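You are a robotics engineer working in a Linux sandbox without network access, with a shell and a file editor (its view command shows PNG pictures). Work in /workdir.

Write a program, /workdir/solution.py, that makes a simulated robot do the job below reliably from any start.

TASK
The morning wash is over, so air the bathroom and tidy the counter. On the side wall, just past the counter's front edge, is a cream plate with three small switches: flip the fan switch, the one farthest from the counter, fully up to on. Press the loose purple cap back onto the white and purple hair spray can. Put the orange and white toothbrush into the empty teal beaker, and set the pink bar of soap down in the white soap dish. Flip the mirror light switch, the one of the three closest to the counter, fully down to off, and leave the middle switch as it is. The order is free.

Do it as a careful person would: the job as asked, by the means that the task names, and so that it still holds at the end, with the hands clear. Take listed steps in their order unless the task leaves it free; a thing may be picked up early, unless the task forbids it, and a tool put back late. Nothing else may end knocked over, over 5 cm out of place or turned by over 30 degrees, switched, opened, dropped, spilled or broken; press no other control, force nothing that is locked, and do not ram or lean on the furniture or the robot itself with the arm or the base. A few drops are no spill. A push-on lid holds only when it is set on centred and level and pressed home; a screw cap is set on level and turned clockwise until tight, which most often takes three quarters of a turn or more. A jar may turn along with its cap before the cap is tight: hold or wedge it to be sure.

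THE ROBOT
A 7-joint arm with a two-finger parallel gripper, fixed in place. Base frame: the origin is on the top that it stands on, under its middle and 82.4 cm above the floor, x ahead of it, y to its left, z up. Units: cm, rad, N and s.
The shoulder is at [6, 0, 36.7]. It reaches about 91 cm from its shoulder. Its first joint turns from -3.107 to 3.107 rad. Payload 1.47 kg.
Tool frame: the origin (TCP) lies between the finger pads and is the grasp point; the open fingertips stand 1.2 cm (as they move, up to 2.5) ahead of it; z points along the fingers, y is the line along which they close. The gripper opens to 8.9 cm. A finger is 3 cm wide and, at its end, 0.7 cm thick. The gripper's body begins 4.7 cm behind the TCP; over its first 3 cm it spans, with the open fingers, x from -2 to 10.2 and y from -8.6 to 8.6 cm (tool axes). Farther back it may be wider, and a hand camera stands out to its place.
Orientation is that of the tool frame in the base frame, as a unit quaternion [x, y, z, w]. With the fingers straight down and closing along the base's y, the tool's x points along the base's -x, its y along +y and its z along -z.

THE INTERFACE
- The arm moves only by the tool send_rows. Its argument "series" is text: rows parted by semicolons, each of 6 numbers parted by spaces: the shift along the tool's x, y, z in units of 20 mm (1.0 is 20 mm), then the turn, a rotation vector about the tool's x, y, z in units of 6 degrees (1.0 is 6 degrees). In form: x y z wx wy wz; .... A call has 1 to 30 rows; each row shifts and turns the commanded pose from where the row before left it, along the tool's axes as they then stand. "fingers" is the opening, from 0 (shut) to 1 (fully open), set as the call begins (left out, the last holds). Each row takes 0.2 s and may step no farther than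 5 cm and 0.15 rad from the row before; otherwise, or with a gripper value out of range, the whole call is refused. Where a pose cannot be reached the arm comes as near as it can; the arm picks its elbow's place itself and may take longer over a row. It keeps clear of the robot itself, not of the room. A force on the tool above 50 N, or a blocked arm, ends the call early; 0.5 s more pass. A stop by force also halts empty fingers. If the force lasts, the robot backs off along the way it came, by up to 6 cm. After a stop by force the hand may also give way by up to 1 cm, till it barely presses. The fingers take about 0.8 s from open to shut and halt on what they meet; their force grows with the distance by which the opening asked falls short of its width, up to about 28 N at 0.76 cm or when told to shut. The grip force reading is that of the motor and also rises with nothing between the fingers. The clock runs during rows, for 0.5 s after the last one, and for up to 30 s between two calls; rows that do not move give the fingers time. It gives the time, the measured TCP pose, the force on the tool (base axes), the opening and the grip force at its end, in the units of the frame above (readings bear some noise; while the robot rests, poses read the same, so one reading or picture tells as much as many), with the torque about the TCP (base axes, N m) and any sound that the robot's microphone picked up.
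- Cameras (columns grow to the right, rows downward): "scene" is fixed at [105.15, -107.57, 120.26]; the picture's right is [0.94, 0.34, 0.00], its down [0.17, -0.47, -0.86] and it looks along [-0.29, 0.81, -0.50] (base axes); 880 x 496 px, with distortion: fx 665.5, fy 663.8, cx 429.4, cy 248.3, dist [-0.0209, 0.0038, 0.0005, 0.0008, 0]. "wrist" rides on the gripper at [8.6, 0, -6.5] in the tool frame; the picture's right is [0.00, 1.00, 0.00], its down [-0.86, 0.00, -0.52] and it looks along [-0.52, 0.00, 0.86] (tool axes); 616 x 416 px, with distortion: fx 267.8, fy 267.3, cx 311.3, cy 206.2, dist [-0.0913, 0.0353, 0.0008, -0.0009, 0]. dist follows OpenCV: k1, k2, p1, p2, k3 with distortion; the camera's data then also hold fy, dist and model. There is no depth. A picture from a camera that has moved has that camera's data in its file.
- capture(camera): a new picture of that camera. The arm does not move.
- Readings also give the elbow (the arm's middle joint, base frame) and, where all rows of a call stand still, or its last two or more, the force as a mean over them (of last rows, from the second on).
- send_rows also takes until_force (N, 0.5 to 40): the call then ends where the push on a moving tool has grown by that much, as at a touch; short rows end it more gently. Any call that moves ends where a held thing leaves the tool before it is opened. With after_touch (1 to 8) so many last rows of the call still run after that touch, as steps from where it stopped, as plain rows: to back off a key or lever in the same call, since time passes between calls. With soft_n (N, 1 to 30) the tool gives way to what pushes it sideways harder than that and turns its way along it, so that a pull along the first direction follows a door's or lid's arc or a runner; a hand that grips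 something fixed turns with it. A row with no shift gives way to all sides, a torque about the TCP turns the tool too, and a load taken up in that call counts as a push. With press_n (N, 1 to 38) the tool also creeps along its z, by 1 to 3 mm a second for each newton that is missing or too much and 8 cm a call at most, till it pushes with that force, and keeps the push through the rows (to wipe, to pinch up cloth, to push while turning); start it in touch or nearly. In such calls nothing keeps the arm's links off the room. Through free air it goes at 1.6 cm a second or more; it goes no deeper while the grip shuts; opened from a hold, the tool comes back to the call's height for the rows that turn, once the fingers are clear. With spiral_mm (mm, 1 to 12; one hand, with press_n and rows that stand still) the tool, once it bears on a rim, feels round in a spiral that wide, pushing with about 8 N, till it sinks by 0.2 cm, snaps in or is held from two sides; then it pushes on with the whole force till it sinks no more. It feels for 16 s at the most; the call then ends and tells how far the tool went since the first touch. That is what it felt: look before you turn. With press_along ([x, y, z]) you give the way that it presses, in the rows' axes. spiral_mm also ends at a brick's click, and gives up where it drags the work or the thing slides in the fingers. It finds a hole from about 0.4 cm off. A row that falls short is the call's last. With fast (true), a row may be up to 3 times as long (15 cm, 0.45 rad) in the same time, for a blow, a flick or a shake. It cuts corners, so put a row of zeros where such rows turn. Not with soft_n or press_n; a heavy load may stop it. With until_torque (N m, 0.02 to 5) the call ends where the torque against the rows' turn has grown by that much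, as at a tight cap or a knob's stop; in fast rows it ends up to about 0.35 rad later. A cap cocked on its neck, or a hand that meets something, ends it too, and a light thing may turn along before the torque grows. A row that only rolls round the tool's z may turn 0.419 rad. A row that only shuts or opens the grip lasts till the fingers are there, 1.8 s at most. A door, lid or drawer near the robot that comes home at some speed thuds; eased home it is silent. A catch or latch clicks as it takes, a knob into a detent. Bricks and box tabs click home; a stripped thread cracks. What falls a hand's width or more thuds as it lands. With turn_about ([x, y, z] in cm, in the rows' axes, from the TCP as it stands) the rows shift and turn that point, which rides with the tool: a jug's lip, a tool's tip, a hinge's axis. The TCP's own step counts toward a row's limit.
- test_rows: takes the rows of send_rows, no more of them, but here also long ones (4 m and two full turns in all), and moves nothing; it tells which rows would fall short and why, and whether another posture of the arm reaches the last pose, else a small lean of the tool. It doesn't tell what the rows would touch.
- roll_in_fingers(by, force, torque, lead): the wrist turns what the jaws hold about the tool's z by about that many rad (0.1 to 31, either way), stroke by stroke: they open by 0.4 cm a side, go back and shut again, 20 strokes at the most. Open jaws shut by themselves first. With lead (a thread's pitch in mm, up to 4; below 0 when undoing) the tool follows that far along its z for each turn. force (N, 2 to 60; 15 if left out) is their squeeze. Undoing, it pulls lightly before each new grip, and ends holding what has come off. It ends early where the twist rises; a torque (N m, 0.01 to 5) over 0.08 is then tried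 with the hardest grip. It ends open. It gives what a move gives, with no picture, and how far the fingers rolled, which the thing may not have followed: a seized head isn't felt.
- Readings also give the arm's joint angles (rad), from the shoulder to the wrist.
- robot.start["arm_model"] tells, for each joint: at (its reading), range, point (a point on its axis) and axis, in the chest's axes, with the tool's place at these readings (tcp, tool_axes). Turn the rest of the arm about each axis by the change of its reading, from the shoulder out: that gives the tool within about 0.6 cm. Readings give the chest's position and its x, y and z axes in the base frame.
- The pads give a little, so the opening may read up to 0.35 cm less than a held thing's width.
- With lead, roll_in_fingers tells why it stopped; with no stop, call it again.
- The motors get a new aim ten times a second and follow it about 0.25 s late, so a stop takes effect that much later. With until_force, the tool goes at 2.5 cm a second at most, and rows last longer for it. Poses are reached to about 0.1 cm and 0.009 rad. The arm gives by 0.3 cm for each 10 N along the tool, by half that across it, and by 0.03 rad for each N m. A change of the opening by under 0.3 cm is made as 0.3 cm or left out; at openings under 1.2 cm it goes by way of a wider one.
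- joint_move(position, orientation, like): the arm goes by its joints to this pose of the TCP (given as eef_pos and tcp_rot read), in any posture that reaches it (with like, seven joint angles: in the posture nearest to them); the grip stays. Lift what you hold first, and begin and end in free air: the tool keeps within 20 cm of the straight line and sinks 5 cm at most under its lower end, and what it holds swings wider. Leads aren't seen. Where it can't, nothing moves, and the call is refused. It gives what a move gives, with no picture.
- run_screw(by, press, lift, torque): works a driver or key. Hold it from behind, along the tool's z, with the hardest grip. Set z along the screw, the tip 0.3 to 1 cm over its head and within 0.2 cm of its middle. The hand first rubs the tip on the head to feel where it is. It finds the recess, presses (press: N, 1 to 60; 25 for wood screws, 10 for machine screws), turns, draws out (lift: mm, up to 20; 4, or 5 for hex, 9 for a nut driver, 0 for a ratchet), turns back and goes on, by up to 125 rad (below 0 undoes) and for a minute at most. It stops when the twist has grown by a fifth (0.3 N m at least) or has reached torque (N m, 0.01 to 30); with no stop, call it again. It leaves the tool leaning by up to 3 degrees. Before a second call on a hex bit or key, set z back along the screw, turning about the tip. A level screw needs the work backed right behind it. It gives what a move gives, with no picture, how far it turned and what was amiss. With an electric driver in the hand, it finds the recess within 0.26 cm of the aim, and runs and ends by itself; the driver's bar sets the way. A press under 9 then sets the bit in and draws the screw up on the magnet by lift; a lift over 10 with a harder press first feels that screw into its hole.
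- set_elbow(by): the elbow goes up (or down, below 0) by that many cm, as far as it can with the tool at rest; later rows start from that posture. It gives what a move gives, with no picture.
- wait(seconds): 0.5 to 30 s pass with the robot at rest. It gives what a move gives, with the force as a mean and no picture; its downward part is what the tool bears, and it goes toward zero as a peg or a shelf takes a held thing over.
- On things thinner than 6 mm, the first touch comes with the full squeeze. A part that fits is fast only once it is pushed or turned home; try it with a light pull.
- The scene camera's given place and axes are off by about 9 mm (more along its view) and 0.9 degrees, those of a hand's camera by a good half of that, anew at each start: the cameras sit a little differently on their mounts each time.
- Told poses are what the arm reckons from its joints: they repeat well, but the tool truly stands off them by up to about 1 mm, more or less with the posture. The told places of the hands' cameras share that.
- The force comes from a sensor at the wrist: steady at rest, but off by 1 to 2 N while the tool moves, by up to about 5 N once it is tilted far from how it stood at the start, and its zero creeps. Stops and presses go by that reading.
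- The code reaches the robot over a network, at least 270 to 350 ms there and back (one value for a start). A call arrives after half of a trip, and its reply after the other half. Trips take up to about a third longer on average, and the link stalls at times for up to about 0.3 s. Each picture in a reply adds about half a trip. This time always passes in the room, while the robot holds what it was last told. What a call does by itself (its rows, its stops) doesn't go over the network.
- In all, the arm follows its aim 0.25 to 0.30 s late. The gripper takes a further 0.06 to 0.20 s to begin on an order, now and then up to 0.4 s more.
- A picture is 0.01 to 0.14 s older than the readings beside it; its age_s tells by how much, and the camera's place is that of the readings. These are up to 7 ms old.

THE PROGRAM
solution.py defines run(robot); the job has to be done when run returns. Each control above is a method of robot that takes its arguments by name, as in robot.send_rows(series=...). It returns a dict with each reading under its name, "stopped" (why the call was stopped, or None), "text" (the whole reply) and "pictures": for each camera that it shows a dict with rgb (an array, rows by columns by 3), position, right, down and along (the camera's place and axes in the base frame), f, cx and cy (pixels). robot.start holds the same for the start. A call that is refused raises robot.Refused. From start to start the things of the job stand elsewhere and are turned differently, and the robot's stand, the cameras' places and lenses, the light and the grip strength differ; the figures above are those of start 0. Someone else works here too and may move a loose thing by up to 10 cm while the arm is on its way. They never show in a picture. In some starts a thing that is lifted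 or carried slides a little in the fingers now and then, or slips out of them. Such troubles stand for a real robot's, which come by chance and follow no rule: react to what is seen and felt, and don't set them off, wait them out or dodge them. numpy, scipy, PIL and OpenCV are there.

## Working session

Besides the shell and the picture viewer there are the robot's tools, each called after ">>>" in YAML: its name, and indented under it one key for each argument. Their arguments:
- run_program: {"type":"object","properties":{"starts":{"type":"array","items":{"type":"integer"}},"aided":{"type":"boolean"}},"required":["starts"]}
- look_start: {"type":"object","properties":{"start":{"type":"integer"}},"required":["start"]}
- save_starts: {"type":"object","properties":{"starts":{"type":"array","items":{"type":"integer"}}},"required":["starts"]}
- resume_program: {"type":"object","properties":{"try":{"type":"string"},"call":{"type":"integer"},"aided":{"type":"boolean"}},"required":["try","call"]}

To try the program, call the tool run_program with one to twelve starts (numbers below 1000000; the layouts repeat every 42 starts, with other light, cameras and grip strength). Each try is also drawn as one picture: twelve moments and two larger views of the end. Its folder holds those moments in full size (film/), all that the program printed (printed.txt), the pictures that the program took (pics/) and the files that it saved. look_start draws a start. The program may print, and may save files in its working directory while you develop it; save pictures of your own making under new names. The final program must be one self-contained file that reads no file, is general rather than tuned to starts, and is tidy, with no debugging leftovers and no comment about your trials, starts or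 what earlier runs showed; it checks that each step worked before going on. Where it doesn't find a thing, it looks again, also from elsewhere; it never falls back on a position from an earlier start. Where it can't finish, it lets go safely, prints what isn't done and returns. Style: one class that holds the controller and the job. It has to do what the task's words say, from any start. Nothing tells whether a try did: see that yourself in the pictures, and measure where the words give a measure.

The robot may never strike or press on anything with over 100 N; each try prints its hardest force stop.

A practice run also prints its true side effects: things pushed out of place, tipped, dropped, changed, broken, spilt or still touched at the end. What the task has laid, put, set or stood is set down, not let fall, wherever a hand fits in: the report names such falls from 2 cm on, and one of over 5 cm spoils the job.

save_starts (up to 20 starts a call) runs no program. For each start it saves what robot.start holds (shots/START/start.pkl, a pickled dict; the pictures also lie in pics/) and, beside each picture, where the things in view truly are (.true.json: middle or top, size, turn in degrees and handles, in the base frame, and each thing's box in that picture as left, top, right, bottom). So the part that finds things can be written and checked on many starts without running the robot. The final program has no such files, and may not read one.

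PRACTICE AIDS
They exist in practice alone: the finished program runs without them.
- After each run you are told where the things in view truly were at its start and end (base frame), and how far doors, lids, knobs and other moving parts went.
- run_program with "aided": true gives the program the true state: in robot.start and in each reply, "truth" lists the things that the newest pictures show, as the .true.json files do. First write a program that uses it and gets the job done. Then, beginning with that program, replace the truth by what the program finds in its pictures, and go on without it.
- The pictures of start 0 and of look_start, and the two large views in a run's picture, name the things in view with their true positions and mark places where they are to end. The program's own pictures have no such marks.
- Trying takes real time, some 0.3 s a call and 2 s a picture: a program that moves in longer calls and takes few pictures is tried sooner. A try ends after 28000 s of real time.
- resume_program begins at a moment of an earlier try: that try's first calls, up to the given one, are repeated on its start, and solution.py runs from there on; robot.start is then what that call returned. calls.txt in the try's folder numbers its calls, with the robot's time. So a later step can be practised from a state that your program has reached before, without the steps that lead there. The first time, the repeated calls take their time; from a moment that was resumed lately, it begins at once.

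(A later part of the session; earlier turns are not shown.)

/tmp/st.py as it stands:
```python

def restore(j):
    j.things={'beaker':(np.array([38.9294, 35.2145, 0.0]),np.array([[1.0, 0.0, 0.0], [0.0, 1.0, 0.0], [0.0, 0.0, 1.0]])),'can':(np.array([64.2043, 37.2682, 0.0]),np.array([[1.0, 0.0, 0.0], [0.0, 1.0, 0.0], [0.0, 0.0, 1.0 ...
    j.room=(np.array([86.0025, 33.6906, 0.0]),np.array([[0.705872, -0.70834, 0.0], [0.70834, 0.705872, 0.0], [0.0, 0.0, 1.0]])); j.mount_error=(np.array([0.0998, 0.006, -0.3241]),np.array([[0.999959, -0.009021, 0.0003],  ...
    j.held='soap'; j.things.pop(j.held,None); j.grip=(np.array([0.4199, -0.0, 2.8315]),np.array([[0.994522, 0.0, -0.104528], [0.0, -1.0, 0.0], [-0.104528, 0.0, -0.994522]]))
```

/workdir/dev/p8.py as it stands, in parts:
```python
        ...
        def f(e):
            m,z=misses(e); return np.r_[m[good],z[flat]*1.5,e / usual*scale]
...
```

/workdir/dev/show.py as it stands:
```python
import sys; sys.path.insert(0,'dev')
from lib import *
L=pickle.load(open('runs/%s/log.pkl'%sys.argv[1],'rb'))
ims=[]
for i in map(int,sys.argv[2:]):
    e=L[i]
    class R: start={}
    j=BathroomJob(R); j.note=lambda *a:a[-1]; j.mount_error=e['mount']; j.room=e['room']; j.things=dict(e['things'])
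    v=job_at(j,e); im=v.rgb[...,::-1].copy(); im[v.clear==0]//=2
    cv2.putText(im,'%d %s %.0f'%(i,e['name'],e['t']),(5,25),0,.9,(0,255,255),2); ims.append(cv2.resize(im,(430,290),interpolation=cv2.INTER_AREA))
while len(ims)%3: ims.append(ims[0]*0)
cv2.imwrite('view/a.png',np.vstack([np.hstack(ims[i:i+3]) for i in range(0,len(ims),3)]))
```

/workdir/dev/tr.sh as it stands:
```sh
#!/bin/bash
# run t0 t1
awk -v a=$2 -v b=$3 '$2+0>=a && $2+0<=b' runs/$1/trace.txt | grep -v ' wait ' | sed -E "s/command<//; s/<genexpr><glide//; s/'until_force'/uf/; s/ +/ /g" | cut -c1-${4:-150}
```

>>> run_program:
  starts: [3039,3063,3024,3028,3030,3034,3035,3036,3038,3041,3045,3050]
  aided: true

```text
start 3039: the program ran to its end; ended at 445 s after 249 calls; force stops 0; side effects: none; picture: runs/051_start3039/film.png
truly, at the start (base frame, cm): fan switch middle [33.1, -84.9, 32.0], turned to -26.0 degrees (shut -26.0, open 26.0); hair spray can middle [46.1, -52.5, 7.7], turned -107.0 degrees; toothbrush middle [28.9, -47.6, 0.8], turned -60.0 degrees; tooth beaker middle [61.7, -48.9, 5.0], turned -34.0 degrees; bar of soap middle [8.3, -21.4, 1.5], turned -63.0 degrees; soap dish middle [48.3, -37.0, 1.2], turned -145.0 degrees; mirror light switch middle [39.6, -78.4, 33.2], turned to 26.0 degrees (shut -26.0, open 26.0)
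truly, at the end (base frame, cm): fan switch middle [33.1, -84.9, 33.2], turned to 26.0 degrees (shut -26.0, open 26.0); hair spray can middle [46.0, -52.6, 7.7], turned -107.0 degrees; toothbrush middle [63.4, -49.5, 9.0], turned -33.0 degrees; tooth beaker middle [61.7, -48.8, 5.0], turned -35.0 degrees; bar of soap middle [48.2, -36.9, 2.4], turned 35.0 degrees; soap dish middle [48.3, -37.0, 1.2], turned -145.0 degrees; mirror light switch middle [39.6, -78.4, 32.0], turned to -26.0 degrees (shut -26.0, open 26.0); lid middle [46.0, -52.6, 14.4], turned -66.0 degrees; hair dryer plug middle [72.1, -43.8, 19.6], turned -135.0 degrees; hair dryer cord middle [64.7, -24.4, 1.8]; toothbrush charger plug middle [86.2, -29.7, 19.6], turned -135.0 degrees; hairbrush middle [37.5, -16.9, 2.0], turned -41.0 degrees; top right drawer middle [48.7, -37.5, -15.2], slid to 0.0 (shut 0.0, open 42.0); toothbrush charger cord middle [83.4, -22.9, 7.4]; hair dryer middle [49.0, -4.2, 2.6], turned -99.0 degrees; ceiling light switch middle [36.4, -81.6, 33.2], turned to 26.0 degrees (shut -26.0, open 26.0)
truly, parts that move: fan switch turns from -26 (shut) to 26 (open) degrees: -26 at the start, -26 to 26 on the way, 26 at the end; mirror light switch turns from -26 (shut) to 26 (open) degrees: 26 at the start, -26 to 26 on the way, -26 at the end; hair dryer switch slides from 0 (shut) to 30 (open) mm: -0 at the start, -0 to -0 on the way, -0 at the end; ceiling light switch turns from -26 (shut) to 26 (open) degrees: 26 at the start, 26 to 26 on the way, 26 at the end; top right drawer slides from 0 (shut) to 420 (open) mm: 0 at the start, 0 to 0 on the way, 0 at the end; right cupboard door turns from 0 (shut) to 105 (open) degrees: 0 at the start, 0 to 0 on the way, 0 at the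 end; middle right drawer slides from 0 (shut) to 420 (open) mm: 0 at the start, 0 to 0 on the way, 0 at the end
166 SETBACK the soap is no longer where it was
The job is done.

start 3063: the program ran to its end; ended at 478 s after 269 calls; force stops 0; side effects: none; picture: runs/051_start3063/film.png
truly, at the start (base frame, cm): fan switch middle [29.6, -88.4, 32.0], turned to -26.0 degrees (shut -26.0, open 26.0); hair spray can middle [38.8, -63.6, 7.7], turned -104.0 degrees; toothbrush middle [36.1, -46.4, 0.8], turned -82.0 degrees; tooth beaker middle [51.8, -59.4, 5.0], turned 111.0 degrees; bar of soap middle [9.5, -18.0, 1.5], turned -103.0 degrees; soap dish middle [20.0, -26.6, 1.2], turned -160.0 degrees; mirror light switch middle [36.1, -81.9, 33.2], turned to 26.0 degrees (shut -26.0, open 26.0)
truly, at the end (base frame, cm): fan switch middle [29.6, -88.4, 33.2], turned to 26.0 degrees (shut -26.0, open 26.0); hair spray can middle [38.7, -63.7, 7.7], turned -104.0 degrees; toothbrush middle [52.8, -60.6, 9.1], turned -39.0 degrees; tooth beaker middle [51.8, -59.4, 5.0], turned 111.0 degrees; bar of soap middle [20.3, -26.7, 2.4], turned -160.0 degrees; soap dish middle [20.0, -26.6, 1.2], turned -160.0 degrees; mirror light switch middle [36.1, -81.9, 32.0], turned to -26.0 degrees (shut -26.0, open 26.0); lid middle [38.7, -63.7, 14.4], turned -84.0 degrees; hair dryer plug middle [68.6, -47.3, 19.6], turned -135.0 degrees; ceiling light switch middle [32.9, -85.1, 33.2], turned to 26.0 degrees (shut -26.0, open 26.0); hair dryer cord middle [61.2, -27.9, 1.8]; hairbrush middle [34.0, -20.4, 2.0], turned -41.0 degrees; top right drawer middle [45.2, -41.0, -15.2], slid to 0.0 (shut 0.0, open 42.0); toothbrush charger plug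 middle [82.7, -33.2, 19.6], turned -135.0 degrees
truly, parts that move: fan switch turns from -26 (shut) to 26 (open) degrees: -26 at the start, -26 to 26 on the way, 26 at the end; mirror light switch turns from -26 (shut) to 26 (open) degrees: 26 at the start, -26 to 26 on the way, -26 at the end; hair dryer switch slides from 0 (shut) to 30 (open) mm: -0 at the start, -0 to -0 on the way, -0 at the end; ceiling light switch turns from -26 (shut) to 26 (open) degrees: 26 at the start, 26 to 26 on the way, 26 at the end; top right drawer slides from 0 (shut) to 420 (open) mm: 0 at the start, 0 to 0 on the way, 0 at the end; right cupboard door turns from 0 (shut) to 105 (open) degrees: 0 at the start, 0 to 0 on the way, 0 at the end; middle right drawer slides from 0 (shut) to 420 (open) mm: 0 at the start, 0 to 0 on the way, 0 at the end
The job is done.

start 3024: the program ran to its end; ended at 663 s after 411 calls; force stops 0; side effects: none; picture: runs/051_start3024/film.png
truly, at the start (base frame, cm): fan switch middle [92.0, 40.2, 32.0], turned to -26.0 degrees (shut -26.0, open 26.0); hair spray can middle [55.7, 42.7, 7.7], turned -50.0 degrees; toothbrush middle [41.1, 31.0, 0.8], turned 63.0 degrees; tooth beaker middle [65.1, 61.3, 5.0], turned -33.0 degrees; bar of soap middle [20.3, 23.1, 1.5], turned 139.0 degrees; soap dish middle [32.5, 38.2, 1.2], turned 45.0 degrees; mirror light switch middle [85.5, 46.7, 33.2], turned to 26.0 degrees (shut -26.0, open 26.0)
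truly, at the end (base frame, cm): fan switch middle [92.0, 40.2, 33.2], turned to 26.0 degrees (shut -26.0, open 26.0); hair spray can middle [55.7, 42.7, 7.7], turned -50.0 degrees; toothbrush middle [67.3, 61.8, 9.5], turned 26.0 degrees; tooth beaker middle [65.1, 61.2, 5.0], turned -33.0 degrees; bar of soap middle [32.7, 38.1, 2.4], turned -135.0 degrees; soap dish middle [32.5, 38.2, 1.2], turned 45.0 degrees; mirror light switch middle [85.5, 46.7, 32.0], turned to -26.0 degrees (shut -26.0, open 26.0); hair dryer plug middle [50.9, 79.2, 19.6], turned -45.0 degrees; lid middle [48.0, 79.4, 2.4], turned 111.0 degrees; hair dryer cord middle [31.5, 71.8, 1.8]; hairbrush middle [24.0, 44.6, 2.0], turned 49.0 degrees; hair dryer middle [11.3, 56.0, 2.6], turned -9.0 degrees; toothbrush charger plug middle [36.8, 93.3, 19.6], turned -45.0 degrees; toothbrush charger cord middle [30.0, 90.5, 7.4]; ceiling light switch middle [88.7, 43.4, 33.2], turned to 26.0 degrees (shut -26.0, open 26.0)
truly, parts that move: fan switch turns from -26 (shut) to 26 (open) degrees: -26 at the start, -26 to 26 on the way, 26 at the end; mirror light switch turns from -26 (shut) to 26 (open) degrees: 26 at the start, -26 to 26 on the way, -26 at the end; ceiling light switch turns from -26 (shut) to 26 (open) degrees: 26 at the start, 26 to 26 on the way, 26 at the end; hair dryer switch slides from 0 (shut) to 30 (open) mm: -0 at the start, -0 to -0 on the way, -0 at the end
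284 again the cap slipped out of the fingers
284 SETBACK the cap slipped out of the fingers
318 SETBACK the cap is not to be seen
Not done: the cap is not on the can: the cap is not to be seen.

start 3028: the program ran to its end; ended at 437 s after 241 calls; force stops 0; side effects: none; picture: runs/051_start3028/film.png
truly, at the start (base frame, cm): fan switch middle [88.4, -36.6, 32.0], turned to -26.0 degrees (shut -26.0, open 26.0); hair spray can middle [82.3, 3.8, 7.7], turned 59.0 degrees; toothbrush middle [50.4, -7.1, 0.8], turned 165.0 degrees; tooth beaker middle [70.8, -7.5, 5.0], turned 128.0 degrees; bar of soap middle [22.7, 7.4, 1.5], turned 86.0 degrees; soap dish middle [34.7, -5.4, 1.2], turned 85.0 degrees; mirror light switch middle [88.4, -27.4, 33.2], turned to 26.0 degrees (shut -26.0, open 26.0); refill cap middle [30.0, 38.5, 18.9], turned -6.0 degrees
truly, at the end (base frame, cm): fan switch middle [88.4, -36.6, 33.2], turned to 26.0 degrees (shut -26.0, open 26.0); hair spray can middle [81.9, 3.8, 7.7], turned 59.0 degrees; toothbrush middle [71.3, -5.7, 9.0], turned 84.0 degrees; tooth beaker middle [70.8, -7.5, 5.0], turned 127.0 degrees; bar of soap middle [34.6, -5.5, 2.4], turned -95.0 degrees; soap dish middle [34.7, -5.4, 1.2], turned 85.0 degrees; mirror light switch middle [88.4, -27.4, 32.0], turned to -26.0 degrees (shut -26.0, open 26.0); lid middle [81.9, 3.8, 14.4], turned -11.0 degrees; hair dryer plug middle [87.0, 20.0, 19.6], turned -90.0 degrees; ceiling light switch middle [88.4, -32.0, 33.2], turned to 26.0 degrees (shut -26.0, open 26.0); hairbrush middle [43.5, 14.6, 2.0], turned 4.0 degrees; hair dryer cord middle [68.0, 28.5, 1.8]; top right drawer middle [65.9, 7.9, -15.2], slid to 0.0 (shut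 0.0, open 42.0); hair dryer middle [42.6, 31.6, 2.6], turned -54.0 degrees
truly, parts that move: fan switch turns from -26 (shut) to 26 (open) degrees: -26 at the start, -26 to 26 on the way, 26 at the end; mirror light switch turns from -26 (shut) to 26 (open) degrees: 26 at the start, -26 to 26 on the way, -26 at the end; shampoo bottle flip lid turns from 0 (shut) to 150 (open) degrees: -0 at the start, -0 to -0 on the way, -0 at the end; hair dryer switch slides from 0 (shut) to 30 (open) mm: -0 at the start, -0 to -0 on the way, -0 at the end; ceiling light switch turns from -26 (shut) to 26 (open) degrees: 26 at the start, 26 to 26 on the way, 26 at the end; top right drawer slides from 0 (shut) to 420 (open) mm: 0 at the start, 0 to 0 on the way, 0 at the end; right cupboard door turns from 0 (shut) to 105 (open) degrees: 0 at the start, 0 to 0 on the way, 0 at the end; middle right drawer slides from 0 (shut) to 420 (open) mm: 0 at the start, 0 to 0 on the way, 0 at the end
The job is done.

start 3030: the program ran to its end; ended at 537 s after 297 calls; force stops 0; side effects: none; picture: runs/051_start3030/film.png
truly, at the start (base frame, cm): fan switch middle [81.3, 29.6, 32.0], turned to -26.0 degrees (shut -26.0, open 26.0); hair spray can middle [42.4, 60.5, 7.7], turned 134.0 degrees; toothbrush middle [29.2, 24.5, 0.8], turned -139.0 degrees; tooth beaker middle [41.4, 36.6, 5.0], turned -156.0 degrees; bar of soap middle [45.5, 26.3, 1.5], turned 40.0 degrees; soap dish middle [21.9, 27.6, 1.2], turned 45.0 degrees; mirror light switch middle [74.8, 36.1, 33.2], turned to 26.0 degrees (shut -26.0, open 26.0)
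truly, at the end (base frame, cm): fan switch middle [81.3, 29.6, 33.2], turned to 26.0 degrees (shut -26.0, open 26.0); hair spray can middle [42.5, 60.3, 7.7], turned 134.0 degrees; toothbrush middle [39.7, 37.3, 9.0], turned 159.0 degrees; tooth beaker middle [41.4, 36.6, 5.0], turned -156.0 degrees; bar of soap middle [22.1, 27.6, 2.4], turned 45.0 degrees; soap dish middle [21.9, 27.6, 1.2], turned 45.0 degrees; mirror light switch middle [74.8, 36.1, 32.0], turned to -26.0 degrees (shut -26.0, open 26.0); lid middle [42.5, 60.3, 14.4], turned 95.0 degrees; hairbrush middle [13.4, 34.0, 2.0], turned 49.0 degrees; hair dryer plug middle [40.3, 68.6, 19.6], turned -45.0 degrees; hair dryer middle [0.7, 45.4, 2.6], turned -9.0 degrees; hair dryer cord middle [20.9, 61.2, 1.8]; top right drawer middle [34.0, 45.2, -15.2], slid to 0.0 (shut 0.0, open 42.0); ceiling light switch middle [78.1, 32.8, 33.2], turned to 26.0 degrees (shut -26.0, open 26.0); dryer nozzle middle [-0.2, 33.4, 2.8], turned -9.0 degrees
truly, parts that move: fan switch turns from -26 (shut) to 26 (open) degrees: -26 at the start, -26 to 26 on the way, 26 at the end; mirror light switch turns from -26 (shut) to 26 (open) degrees: 26 at the start, -26 to 26 on the way, -26 at the end; ceiling light switch turns from -26 (shut) to 26 (open) degrees: 26 at the start, 26 to 26 on the way, 26 at the end; top right drawer slides from 0 (shut) to 420 (open) mm: 0 at the start, 0 to 0 on the way, 0 at the end; hair dryer switch slides from 0 (shut) to 30 (open) mm: -0 at the start, -0 to -0 on the way, -0 at the end; right cupboard door turns from 0 (shut) to 105 (open) degrees: 0 at the start, 0 to 0 on the way, 0 at the end
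177 SETBACK the soap is no longer where it was
The job is done.

start 3034: the program ran to its end; ended at 512 s after 277 calls; force stops 0; side effects: none; picture: runs/051_start3034/film.png
truly, at the start (base frame, cm): fan switch middle [84.9, 26.0, 32.0], turned to -26.0 degrees (shut -26.0, open 26.0); hair spray can middle [49.0, 55.8, 7.7], turned -49.0 degrees; toothbrush middle [59.7, 37.0, 0.8], turned -145.0 degrees; tooth beaker middle [35.9, 41.4, 5.0], turned 77.0 degrees; bar of soap middle [19.7, -2.9, 1.5], turned 104.0 degrees; soap dish middle [39.5, 20.4, 1.2], turned -60.0 degrees; mirror light switch middle [78.4, 32.5, 33.2], turned to 26.0 degrees (shut -26.0, open 26.0)
truly, at the end (base frame, cm): fan switch middle [84.9, 26.0, 33.2], turned to 26.0 degrees (shut -26.0, open 26.0); hair spray can middle [48.9, 55.7, 7.7], turned -49.0 degrees; toothbrush middle [34.0, 41.4, 9.0], turned -176.0 degrees; tooth beaker middle [35.9, 41.4, 5.0], turned 77.0 degrees; bar of soap middle [39.2, 20.1, 2.4], turned -61.0 degrees; soap dish middle [39.2, 20.3, 1.2], turned -61.0 degrees; mirror light switch middle [78.4, 32.5, 32.0], turned to -26.0 degrees (shut -26.0, open 26.0); hairbrush middle [16.9, 30.5, 2.0], turned 49.0 degrees; lid middle [48.9, 55.7, 14.4], turned -46.0 degrees; hair dryer middle [4.2, 41.9, 2.6], turned -9.0 degrees; hair dryer cord middle [24.4, 57.7, 1.8]; hair dryer plug middle [43.8, 65.0, 19.6], turned -45.0 degrees; dryer nozzle middle [3.4, 29.8, 2.8], turned -9.0 degrees; hair dryer switch middle [3.0, 44.9, 2.3], slid to -0.0 (shut 0.0, open 3.0); top right drawer middle [37.5, 41.6, -15.2], slid to 0.0 (shut 0.0, open 42.0); toothbrush head middle [10.8, 72.6, 20.4], turned 45.0 degrees
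truly, parts that move: fan switch turns from -26 (shut) to 26 (open) degrees: -26 at the start, -26 to 26 on the way, 26 at the end; mirror light switch turns from -26 (shut) to 26 (open) degrees: 26 at the start, -26 to 26 on the way, -26 at the end; hair dryer switch slides from 0 (shut) to 30 (open) mm: -0 at the start, -0 to -0 on the way, -0 at the end; ceiling light switch turns from -26 (shut) to 26 (open) degrees: 26 at the start, 26 to 26 on the way, 26 at the end; right cupboard door turns from 0 (shut) to 105 (open) degrees: 0 at the start, 0 to 0 on the way, 0 at the end; left cupboard door turns from 0 (shut) to 105 (open) degrees: 0 at the start, 0 to 0 on the way, 0 at the end; top right drawer slides from 0 (shut) to 420 (open) mm: 0 at the start, 0 to 0 on the way, 0 at the end; middle right drawer slides from 0 (shut) to 420 (open) mm: 0 at the start, 0 to 0 on the way, 0 at the end
The job is done.

start 3035: the program ran to its end; ended at 514 s after 268 calls; force stops 0; side effects: none; picture: runs/051_start3035/film.png
truly, at the start (base frame, cm): fan switch middle [92.0, 40.2, 32.0], turned to -26.0 degrees (shut -26.0, open 26.0); hair spray can middle [58.9, 59.3, 7.7], turned 108.0 degrees; toothbrush middle [49.8, 35.2, 0.8], turned 92.0 degrees; tooth beaker middle [54.7, 49.1, 5.0], turned 57.0 degrees; bar of soap middle [16.1, 19.4, 1.5], turned -37.0 degrees; soap dish middle [29.1, 24.9, 1.2], turned -58.0 degrees; mirror light switch middle [85.5, 46.7, 33.2], turned to 26.0 degrees (shut -26.0, open 26.0)
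truly, at the end (base frame, cm): fan switch middle [92.0, 40.2, 33.2], turned to 25.6 degrees (shut -26.0, open 26.0); hair spray can middle [59.1, 59.2, 7.7], turned 109.0 degrees; toothbrush middle [55.7, 50.7, 9.0], turned 60.0 degrees; tooth beaker middle [54.7, 49.1, 5.0], turned 57.0 degrees; bar of soap middle [29.6, 24.9, 2.4], turned -59.0 degrees; soap dish middle [29.3, 24.9, 1.2], turned -58.0 degrees; mirror light switch middle [85.5, 46.7, 32.0], turned to -26.0 degrees (shut -26.0, open 26.0); lid middle [59.1, 59.2, 14.4], turned 75.0 degrees; hair dryer plug middle [50.9, 79.2, 19.6], turned -45.0 degrees; hairbrush middle [24.0, 44.6, 2.0], turned 49.0 degrees; ceiling light switch middle [88.7, 43.4, 33.2], turned to 26.0 degrees (shut -26.0, open 26.0); hair dryer cord middle [31.5, 71.8, 1.8]; top right drawer middle [44.6, 55.8, -15.2], slid to 0.0 (shut 0.0, open 42.0); hair dryer middle [11.3, 56.0, 2.6], turned -9.0 degrees
truly, parts that move: fan switch turns from -26 (shut) to 26 (open) degrees: -26 at the start, -26 to 26 on the way, 25.6 at the end; mirror light switch turns from -26 (shut) to 26 (open) degrees: 26 at the start, -26 to 26 on the way, -26 at the end; hair dryer switch slides from 0 (shut) to 30 (open) mm: -0 at the start, -0 to -0 on the way, -0 at the end; ceiling light switch turns from -26 (shut) to 26 (open) degrees: 26 at the start, 26 to 26 on the way, 26 at the end; right cupboard door turns from 0 (shut) to 105 (open) degrees: 0 at the start, 0 to 0 on the way, 0 at the end; left cupboard door turns from 0 (shut) to 105 (open) degrees: 0 at the start, 0 to 0 on the way, 0 at the end; top right drawer slides from 0 (shut) to 420 (open) mm: 0 at the start, 0 to 0 on the way, 0 at the end; middle right drawer slides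 from 0 (shut) to 420 (open) mm: 0 at the start, 0 to 0 on the way, 0 at the end
The job is done.

start 3036: the program ran to its end; ended at 461 s after 241 calls; force stops 0; side effects: none; picture: runs/051_start3036/film.png
truly, at the start (base frame, cm): fan switch middle [93.4, -36.6, 32.0], turned to -26.0 degrees (shut -26.0, open 26.0); hair spray can middle [61.1, -0.5, 7.7], turned 180.0 degrees; toothbrush middle [75.8, -10.2, 0.8], turned -27.0 degrees; tooth beaker middle [71.2, 4.8, 5.0], turned 35.0 degrees; bar of soap middle [27.8, 11.6, 1.5], turned 76.0 degrees; soap dish middle [33.1, -7.8, 1.2], turned 5.0 degrees; mirror light switch middle [93.4, -27.4, 33.2], turned to 26.0 degrees (shut -26.0, open 26.0); refill cap middle [35.0, 38.5, 18.9], turned -6.0 degrees
truly, at the end (base frame, cm): fan switch middle [93.4, -36.6, 33.2], turned to 25.4 degrees (shut -26.0, open 26.0); hair spray can middle [60.7, -0.5, 7.7], turned -180.0 degrees; toothbrush middle [71.2, 6.6, 9.0], turned 85.0 degrees; tooth beaker middle [71.2, 4.8, 5.0], turned 35.0 degrees; bar of soap middle [32.9, -7.7, 2.4], turned 5.0 degrees; soap dish middle [33.1, -7.8, 1.2], turned 5.0 degrees; mirror light switch middle [93.4, -27.4, 32.0], turned to -25.9 degrees (shut -26.0, open 26.0); lid middle [60.7, -0.5, 14.4], turned 0.0 degrees; hair dryer plug middle [92.0, 20.0, 19.6], turned -90.0 degrees; hairbrush middle [48.5, 14.6, 2.0], turned 4.0 degrees; hair dryer cord middle [73.0, 28.5, 1.8]; hair dryer middle [47.6, 31.6, 2.6], turned -54.0 degrees; top right drawer middle [70.9, 7.9, -15.2], slid to 0.0 (shut 0.0, open 42.0); ceiling light switch middle [93.4, -32.0, 33.2], turned to 26.0 degrees (shut -26.0, open 26.0); dryer nozzle middle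 [38.5, 23.7, 2.8], turned -54.0 degrees; hair dryer switch middle [48.8, 34.6, 2.3], slid to -0.0 (shut 0.0, open 3.0)
truly, parts that move: fan switch turns from -26 (shut) to 26 (open) degrees: -26 at the start, -26 to 26 on the way, 25.4 at the end; mirror light switch turns from -26 (shut) to 26 (open) degrees: 26 at the start, -25.9 to 26 on the way, -25.9 at the end; shampoo bottle flip lid turns from 0 (shut) to 150 (open) degrees: -0 at the start, -0 to -0 on the way, -0 at the end; hair dryer switch slides from 0 (shut) to 30 (open) mm: -0 at the start, -0 to -0 on the way, -0 at the end; ceiling light switch turns from -26 (shut) to 26 (open) degrees: 26 at the start, 26 to 26 on the way, 26 at the end; top right drawer slides from 0 (shut) to 420 (open) mm: 0 at the start, 0 to 0 on the way, 0 at the end; right cupboard door turns from 0 (shut) to 105 (open) degrees: 0 at the start, 0 to 0 on the way, 0 at the end; middle right drawer slides from 0 (shut) to 420 (open) mm: 0 at the start, 0 to 0 on the way, 0 at the end
The job is done.

start 3038: the program ran to its end; ended at 451 s after 254 calls; force stops 0; side effects: none; picture: runs/051_start3038/film.png
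truly, at the start (base frame, cm): fan switch middle [92.0, 40.2, 32.0], turned to -26.0 degrees (shut -26.0, open 26.0); hair spray can middle [44.0, 36.3, 7.7], turned -69.0 degrees; toothbrush middle [62.3, 50.7, 0.8], turned -145.0 degrees; tooth beaker middle [46.9, 52.2, 5.0], turned -64.0 degrees; bar of soap middle [14.1, 23.0, 1.5], turned 24.0 degrees; soap dish middle [32.5, 38.2, 1.2], turned 45.0 degrees; mirror light switch middle [85.5, 46.7, 33.2], turned to 26.0 degrees (shut -26.0, open 26.0)
truly, at the end (base frame, cm): fan switch middle [92.0, 40.2, 33.2], turned to 26.0 degrees (shut -26.0, open 26.0); hair spray can middle [44.0, 36.2, 7.7], turned -69.0 degrees; toothbrush middle [48.7, 51.9, 9.0], turned -15.0 degrees; tooth beaker middle [46.9, 52.3, 5.0], turned -64.0 degrees; bar of soap middle [32.6, 38.4, 2.4], turned 44.0 degrees; soap dish middle [32.5, 38.2, 1.2], turned 45.0 degrees; mirror light switch middle [85.5, 46.7, 32.0], turned to -26.0 degrees (shut -26.0, open 26.0); lid middle [44.0, 36.2, 14.4], turned 64.0 degrees; hairbrush middle [24.0, 44.6, 2.0], turned 49.0 degrees; hair dryer plug middle [50.9, 79.2, 19.6], turned -45.0 degrees; hair dryer cord middle [31.5, 71.8, 1.8]; hair dryer middle [11.3, 56.0, 2.6], turned -9.0 degrees; top right drawer middle [44.6, 55.8, -15.2], slid to 0.0 (shut 0.0, open 42.0); dryer nozzle middle [10.4, 44.0, 2.8], turned -9.0 degrees; hair dryer switch middle [10.1, 59.0, 2.3], slid to -0.0 (shut 0.0, open 3.0); ceiling light switch middle [88.7, 43.4, 33.2], turned to 26.0 degrees (shut -26.0, open 26.0)
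truly, parts that move: fan switch turns from -26 (shut) to 26 (open) degrees: -26 at the start, -26 to 26 on the way, 26 at the end; mirror light switch turns from -26 (shut) to 26 (open) degrees: 26 at the start, -26 to 26 on the way, -26 at the end; ceiling light switch turns from -26 (shut) to 26 (open) degrees: 26 at the start, 26 to 26 on the way, 26 at the end; top right drawer slides from 0 (shut) to 420 (open) mm: 0 at the start, 0 to 0 on the way, 0 at the end; hair dryer switch slides from 0 (shut) to 30 (open) mm: -0 at the start, -0 to -0 on the way, -0 at the end; middle right drawer slides from 0 (shut) to 420 (open) mm: 0 at the start, 0 to 0 on the way, 0 at the end
176 SETBACK the soap is no longer where it was
The job is done.

start 3041: the program ran to its end; ended at 606 s after 324 calls; force stops 0; side effects: none; picture: runs/051_start3041/film.png
truly, at the start (base frame, cm): fan switch middle [93.4, -36.6, 32.0], turned to -26.0 degrees (shut -26.0, open 26.0); hair spray can middle [77.0, -1.1, 7.7], turned 91.0 degrees; toothbrush middle [69.3, -7.4, 0.8], turned -72.0 degrees; tooth beaker middle [69.2, 9.3, 5.0], turned 135.0 degrees; bar of soap middle [22.9, -8.6, 1.5], turned -95.0 degrees; soap dish middle [27.0, 11.1, 1.2], turned -146.0 degrees; mirror light switch middle [93.4, -27.4, 33.2], turned to 26.0 degrees (shut -26.0, open 26.0)
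truly, at the end (base frame, cm): fan switch middle [93.4, -36.6, 33.2], turned to 25.7 degrees (shut -26.0, open 26.0); hair spray can middle [77.0, -1.2, 7.7], turned 90.0 degrees; toothbrush middle [70.8, 10.0, 9.0], turned 24.0 degrees; tooth beaker middle [69.2, 9.3, 5.0], turned 135.0 degrees; bar of soap middle [27.0, 10.9, 2.4], turned -145.0 degrees; soap dish middle [27.0, 11.1, 1.2], turned -145.0 degrees; mirror light switch middle [93.4, -27.4, 32.0], turned to -26.0 degrees (shut -26.0, open 26.0); lid middle [77.0, -1.2, 14.4], turned 39.0 degrees; hairbrush middle [48.5, 14.6, 2.0], turned 4.0 degrees; hair dryer plug middle [92.0, 20.0, 19.6], turned -90.0 degrees; hair dryer cord middle [73.0, 28.5, 1.8]; hair dryer middle [47.6, 31.6, 2.6], turned -54.0 degrees; hair dryer switch middle [48.8, 34.6, 2.3], slid to -0.0 (shut 0.0, open 3.0); dryer nozzle middle [38.5, 23.7, 2.8], turned -54.0 degrees; top right drawer middle [70.9, 7.9, -15.2], slid to 0.0 (shut 0.0, open 42.0); toothbrush head middle [74.0, 48.7, 20.4], turned 0.0 degrees
truly, parts that move: fan switch turns from -26 (shut) to 26 (open) degrees: -26 at the start, -26 to 26 on the way, 25.7 at the end; mirror light switch turns from -26 (shut) to 26 (open) degrees: 26 at the start, -26 to 26 on the way, -26 at the end; hair dryer switch slides from 0 (shut) to 30 (open) mm: -0 at the start, -0 to -0 on the way, -0 at the end; ceiling light switch turns from -26 (shut) to 26 (open) degrees: 26 at the start, 26 to 26 on the way, 26 at the end; right cupboard door turns from 0 (shut) to 105 (open) degrees: 0 at the start, 0 to 0 on the way, 0 at the end; left cupboard door turns from 0 (shut) to 105 (open) degrees: 0 at the start, 0 to 0 on the way, 0 at the end; top right drawer slides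 from 0 (shut) to 420 (open) mm: 0 at the start, 0 to 0 on the way, 0 at the end; middle right drawer slides from 0 (shut) to 420 (open) mm: 0 at the start, 0 to 0 on the way, 0 at the end
308 SETBACK the dish is no longer where it was
The job is done.

start 3045: the program ran to its end; ended at 573 s after 301 calls; force stops 0; side effects: none; picture: runs/051_start3045/film.png
truly, at the start (base frame, cm): fan switch middle [93.4, -36.6, 32.0], turned to -26.0 degrees (shut -26.0, open 26.0); hair spray can middle [81.4, -11.1, 7.7], turned -80.0 degrees; toothbrush middle [61.0, -11.2, 0.8], turned -8.0 degrees; tooth beaker middle [66.0, -2.7, 5.0], turned -133.0 degrees; bar of soap middle [30.4, 0.4, 1.5], turned 65.0 degrees; soap dish middle [50.0, 4.0, 1.2], turned 0.0 degrees; mirror light switch middle [93.4, -27.4, 33.2], turned to 26.0 degrees (shut -26.0, open 26.0)
truly, at the end (base frame, cm): fan switch middle [93.4, -36.6, 33.2], turned to 26.0 degrees (shut -26.0, open 26.0); hair spray can middle [81.4, -11.2, 7.7], turned -80.0 degrees; toothbrush middle [67.8, -2.9, 9.0], turned -1.0 degrees; tooth beaker middle [66.0, -2.7, 5.0], turned -133.0 degrees; bar of soap middle [50.0, 4.0, 2.4], turned -1.0 degrees; soap dish middle [50.0, 4.0, 1.2], turned 0.0 degrees; mirror light switch middle [93.4, -27.4, 32.0], turned to -26.0 degrees (shut -26.0, open 26.0); lid middle [81.4, -11.2, 14.4], turned -10.0 degrees; hairbrush middle [48.5, 14.6, 2.0], turned 4.0 degrees; hair dryer middle [47.6, 31.6, 2.6], turned -54.0 degrees; hair dryer plug middle [92.0, 20.0, 19.6], turned -90.0 degrees; hair dryer cord middle [73.0, 28.5, 1.8]; dryer nozzle middle [38.5, 23.7, 2.8], turned -54.0 degrees; top right drawer middle [70.9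, 7.9, -15.2], slid to 0.0 (shut 0.0, open 42.0); ceiling light switch middle [93.4, -32.0, 33.2], turned to 26.0 degrees (shut -26.0, open 26.0)
truly, parts that move: fan switch turns from -26 (shut) to 26 (open) degrees: -26 at the start, -26 to 26 on the way, 26 at the end; mirror light switch turns from -26 (shut) to 26 (open) degrees: 26 at the start, -26 to 26 on the way, -26 at the end; hair dryer switch slides from 0 (shut) to 30 (open) mm: -0 at the start, -0 to -0 on the way, -0 at the end; ceiling light switch turns from -26 (shut) to 26 (open) degrees: 26 at the start, 26 to 26 on the way, 26 at the end; top right drawer slides from 0 (shut) to 420 (open) mm: 0 at the start, 0 to 0 on the way, 0 at the end; right cupboard door turns from 0 (shut) to 105 (open) degrees: 0 at the start, 0 to 0 on the way, 0 at the end; middle right drawer slides from 0 (shut) to 420 (open) mm: 0 at the start, 0 to 0 on the way, 0 at the end
193 SETBACK the soap is no longer where it was
The job is done.

start 3050: the program ran to its end; ended at 632 s after 354 calls; force stops 0; side effects: none; picture: runs/051_start3050/film.png
truly, at the start (base frame, cm): fan switch middle [84.9, 19.0, 32.0], turned to -26.0 degrees (shut -26.0, open 26.0); hair spray can middle [57.0, 30.0, 7.7], turned 165.0 degrees; toothbrush middle [45.5, 17.2, 0.8], turned 171.0 degrees; tooth beaker middle [35.8, 27.3, 5.0], turned -42.0 degrees; bar of soap middle [16.9, -12.0, 1.5], turned 113.0 degrees; soap dish middle [22.3, 6.3, 1.2], turned -107.0 degrees; mirror light switch middle [78.4, 25.5, 33.2], turned to 26.0 degrees (shut -26.0, open 26.0)
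truly, at the end (base frame, cm): fan switch middle [84.9, 19.0, 33.2], turned to 26.0 degrees (shut -26.0, open 26.0); hair spray can middle [57.1, 29.8, 7.7], turned 165.0 degrees; toothbrush middle [34.2, 26.4, 9.0], turned -142.0 degrees; tooth beaker middle [35.8, 27.3, 5.0], turned -42.0 degrees; bar of soap middle [22.3, 6.5, 2.5], turned -108.0 degrees; soap dish middle [22.3, 6.3, 1.2], turned -107.0 degrees; mirror light switch middle [78.4, 25.5, 32.0], turned to -26.0 degrees (shut -26.0, open 26.0); lid middle [57.1, 29.8, 14.4], turned 36.0 degrees; hairbrush middle [16.9, 23.4, 2.0], turned 49.0 degrees; hair dryer middle [4.2, 34.8, 2.6], turned -9.0 degrees; hair dryer plug middle [43.8, 57.9, 19.6], turned -45.0 degrees; hair dryer cord middle [24.4, 50.6, 1.8]; hair dryer switch middle [3.0, 37.8, 2.3], slid to -0.0 (shut 0.0, open 3.0); top right drawer middle [37.5, 34.6, -15.2], slid to 0.0 (shut 0.0, open 42.0); refill cap middle [-9.5, 30.8, 18.9], turned 39.0 degrees
truly, parts that move: fan switch turns from -26 (shut) to 26 (open) degrees: -26 at the start, -26 to 26 on the way, 26 at the end; mirror light switch turns from -26 (shut) to 26 (open) degrees: 26 at the start, -26 to 26 on the way, -26 at the end; hair dryer switch slides from 0 (shut) to 30 (open) mm: -0 at the start, -0 to -0 on the way, -0 at the end; ceiling light switch turns from -26 (shut) to 26 (open) degrees: 26 at the start, 26 to 26 on the way, 26 at the end; top right drawer slides from 0 (shut) to 420 (open) mm: 0 at the start, 0 to 0 on the way, 0 at the end; left cupboard door turns from 0 (shut) to 105 (open) degrees: 0 at the start, 0 to 0 on the way, 0 at the end; right cupboard door turns from 0 (shut) to 105 (open) degrees: 0 at the start, 0 to 0 on the way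, 0 at the end; middle right drawer slides from 0 (shut) to 420 (open) mm: 0 at the start, 0 to 0 on the way, 0 at the end
175 SETBACK the dish is no longer where it was
454 SETBACK the brush is no longer where it was
The job is done.
```

```bash
cd /workdir; python3 dev/st.py 051 | cut -c1-2600; grep -v "look \|T err\|in dish" runs/051_start3024/notes.txt | awk '$1>=268 && $1<=320'; dev/tr.sh 051_start3024 270 286 200
```

```text
3024 284 cap slip; 287 MOVED cap 17@23; 287 TILT cap 90; 318 cap is not to be seen
3030 177 MOVED soap 6@5; 177 soap gone; lay_down:brush
3034 push:soap; 228 MOVED soap 6@23; 228 TILT soap 11
3035 push:soap; 224 MOVED soap 10@24
3038 push:soap; 176 MOVED soap 5@9; 176 soap gone
3039 166 MOVED soap 8@6; 166 soap gone
3041 lay_down:soap; 308 dish gone
3045 193 MOVED soap 9@5; 193 soap gone; lay_down:brush
3050 push:soap; 175 dish gone; push:soap; 234 MOVED soap 4@27; 234 TILT soap 11; 454 MOVED brush 6@7; 454 brush gone; lay_down:brush
3063 push:soap; 198 MOVED soap 4@23
brush tilt n12: 61.00(3028) 61.00 .. 62.00 .. 64.00 71.00(3024) | cost n51: 0.00(3050) 0.01 .. 1.16 .. 9.04 9.23(3034) | down brush n3: -0.04(3045) -0.02 .. -0.02 .. -0.02 -0.02(3050) | down soap n1: -0.00(3041) -0.00 .. -0.00 .. -0.00 -0.00(3041) | err beaker n12: 0.02(3036) 0.02 .. 0.11 .. 0.20 0.22(3034) | err brush n12: 0.04(3028) 0.04 .. 0.07 .. 0.16 0.32(3034) | err can n12: 0.03(3038) 0.05 .. 0.14 .. 0.30 0.35(3028) | err cap n12: 0.03(3028) 0.09 .. 0.21 .. 0.29 0.36(3034) | err dish n12: 0.01(3039) 0.06 .. 0.14 .. 0.23 0.23(3063) | err soap n12: 0.03(3036) 0.05 .. 0.13 .. 0.18 0.19(3041) | found n12: 6.00(3024) 6.00 .. 6.00 .. 6.00 6.00(3063) | gap brush n15: 0.91(3028) 0.95 .. 0.99 .. 1.52 1.54(3030) | gap cap n12: 4.51(3028) 4.54 .. 4.56 .. 4.59 4.61(3036) | gap soap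 n13: 5.38(3063) 5.42 .. 5.44 .. 5.44 5.44(3045) | indish+ n12: 0.65(3045) 0.87 .. 0.93 .. 0.98 1.00(3050) | indish- n21: 0.00(3024) 0.00 .. 0.00 .. 0.00 0.00(3063) | lever n49: 0.36(3039) 0.37 .. 0.51 .. 0.67 0.68(3063) | look beaker + n126: 0.59(3030) 0.72 .. 0.93 .. 1.17 1.21(3039) | look brush + n133: 0.34(3038) 0.38 .. 1.00 .. 1.22 1.30(3041) | look brush - n2: 0.24(3050) 0.29 .. 0.29 .. 0.24 0.29(3030) | look can + n66: 0.78(3041) 0.83 .. 1.01 .. 1.20 1.24(3039) | look can - n1: 0.22(3036) 0.22 .. 0.22 .. 0.22 0.22(3036) | look cap + n53: 0.63(3036) 0.78 .. 1.04 .. 1.22 1.23(3045) | look dish + n130: 0.52(3041) 0.66 .. 1.01 .. 1.10 1.10(3045) | look soap + n80: 0.41(3038) 0.66 .. 1.01 .. 1.16 1.17(3036) | look soap - n4: 0.00(3045) 0.10 .. 0.19 .. 0.19 0.22(3030) | off brush n12: 0.00(3024) 0.00 .. 0.14 .. 0.17 0.19(3041) | off cap n11: 0.04(3039) 0.08 .. 0.09 .. 0.11 0.12(3038) | off soap n12: -0.05(3034) -0.02 .. 0.06 .. 0.53 1.74(3024) | orange n12: 0.04(3038) 0.07 .. 0.09 .. 0.12 0.12(3039) | plate q n49: 1.04(3028) 1.04 .. 1.12 .. 1.19 1.20(3024) | relief n12: 0.50(3063) 0.80 .. 1.00 .. 1.10 1.30(3035) | room len n48: 35.64(3030) 35.64 .. 45.07 .. 58.18 59.45(3038) | room q n48: 0.94(3030) 0.94 .. 1.01 .. 1.10 1.10(3050) | roomerr n61: 0.05(3038) 0.05 .. 0.17 .. 0.39 0.41(3063) | roomyaw n61: 0.00(3024) 0.00 .. 0.10 .. 0.20 0.20(3063) | search beaker 0.0 + n12: 0.92(3034) 0.95 .. 1.02 .. 1.07 1.07(3050) | search brush 0.0 + n16: 0.92(3045) 0.94 .. 1.01 .. 1.05 1.08(3030) | search can 0.0 + n12: 0.79(3034) 0.81 .. 0.89 .. 1.02 1.03(3039) | search cap 0.0 + n12: 0.84(3034) 0.86 .. 0.91 .. 0.94 0.94(3036) | search cap 0.0 - n72: 0.00(3024) 0.00 .. 0.00 .. 0.30 0.32(3024) | search cap 12.3 + n11: 0.91(3036) 1.15 .. 1.21 .. 1.23 1.23(3041) | search cap 12.3 - n96: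 0.00(3024) 0
278 gap 4.56
284 again the cap slipped out of the fingers
284 SETBACK the cap slipped out of the fingers
287 T MOVED cap [-2.9 17.2  0.3] tilt 90 tcp [-2.91 -4.99 21.92]
287 pic 22 find
287 search cap 12.3 0 0
287 search cap 0.0 0.27 1.0
291 pic 23 find
291 search cap 12.3 0.25 1.0
291 search cap 0.0 0.28 1.0
295 pic 24 find
295 search cap 12.3 0 0
295 search cap 0.0 0 0
300 pic 25 find
300 search cap 12.3 0.23 1.0
300 search cap 0.0 0 0
304 pic 26 find
304 search cap 12.3 0 0
304 search cap 0.0 0 0
309 pic 27 find
309 search cap 12.3 0 0
309 search cap 0.0 0 0
312 pic 28 find
312 search cap 12.3 0 0
312 search cap 0.0 0 0
318 pic 29 find
318 search cap 12.3 0 0
318 search cap 0.0 0.27 1.0
318 SETBACK the cap is not to be seen
140 270 send {uf: 6} p[51.04 62.2 4.97] q[ 0.93 1.26 0.02 0.97 0.04 0.56 -0.15] F[0.2 0.2 0. ] g6.36 
142 273 send {uf: 6} p[51.09 62.3 4.01] q[ 0.93 1.29 0.02 0.94 0.04 0.56 -0.14] F[-0.1 0.1 -0.4] g6.36 
144 276 set_gap<take send {'fingers': 0.0} p[51.07 62.3 4.02] q[ 0.93 1.29 0.02 0.94 0.04 0.56 -0.14] F[ 0. 0. -0.3] g4.56 
146 280 send {uf: 15} p[51.09 62.3 6.97] q[ 0.93 1.22 0.02 0.99 0.04 0.58 -0.14] F[ 0.3 0.4 -0.3] g4.51 
148 284 send p[50.98 62.33 22.97] q[ 0.93 0.94 0.02 1.02 0.03 0.84 -0.12] F[0.1 0.7 0. ] g0.87 stopped in row 11: the held thing left the tool; the commanded pose is
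149 286 swing<travel join [ 0.91 0.68 0.03 1.45 0.04 0.67 -0.15] p[47.98 57.16 24.04] q[ 0.9 0.68 0.03 1.45 0.03 0.67 -0.14] F[0.3 0. 0. ] g0.00 
```

```bash
cd /workdir; python3 dev/show.py 051_start3024 22 23 29; python3 - <<'E'
import cv2,glob
a=cv2.imread('view/a.png'); f=sorted(glob.glob('runs/051_start3024/film/*'))[-3:]; print(f)
b=cv2.imread(f[0]); b=cv2.resize(b,(a.shape[1]*2//3,int(b.shape[0]*a.shape[1]*2/3/b.shape[1]))); import numpy as np
cv2.imwrite('view/a.png',np.vstack([a,np.pad(b,((0,0),(0,a.shape[1]-b.shape[1]),(0,0)))]))
E
```

```text
['runs/051_start3024/film/09_457s.png', 'runs/051_start3024/film/10_626s.png', 'runs/051_start3024/film/11_663s.png']
```

View /workdir/view/a.png

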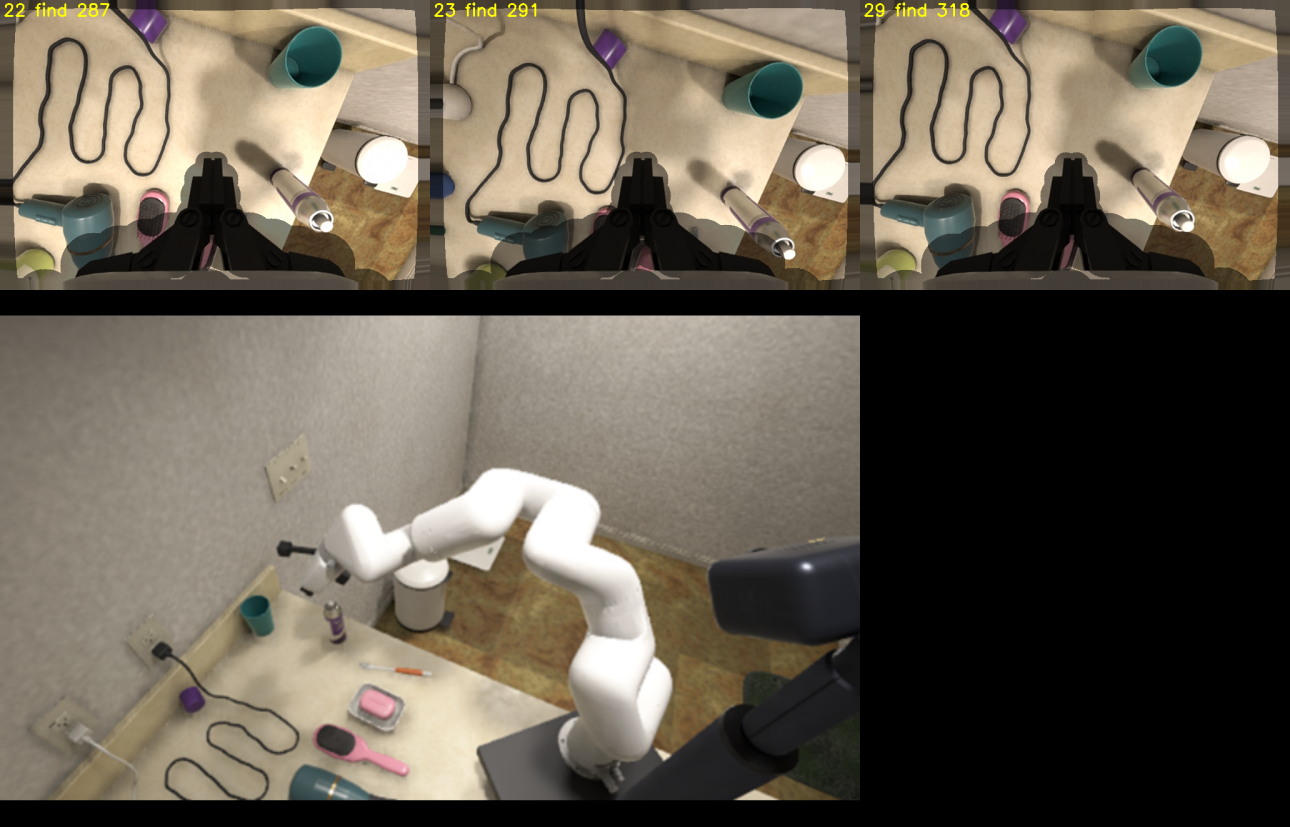

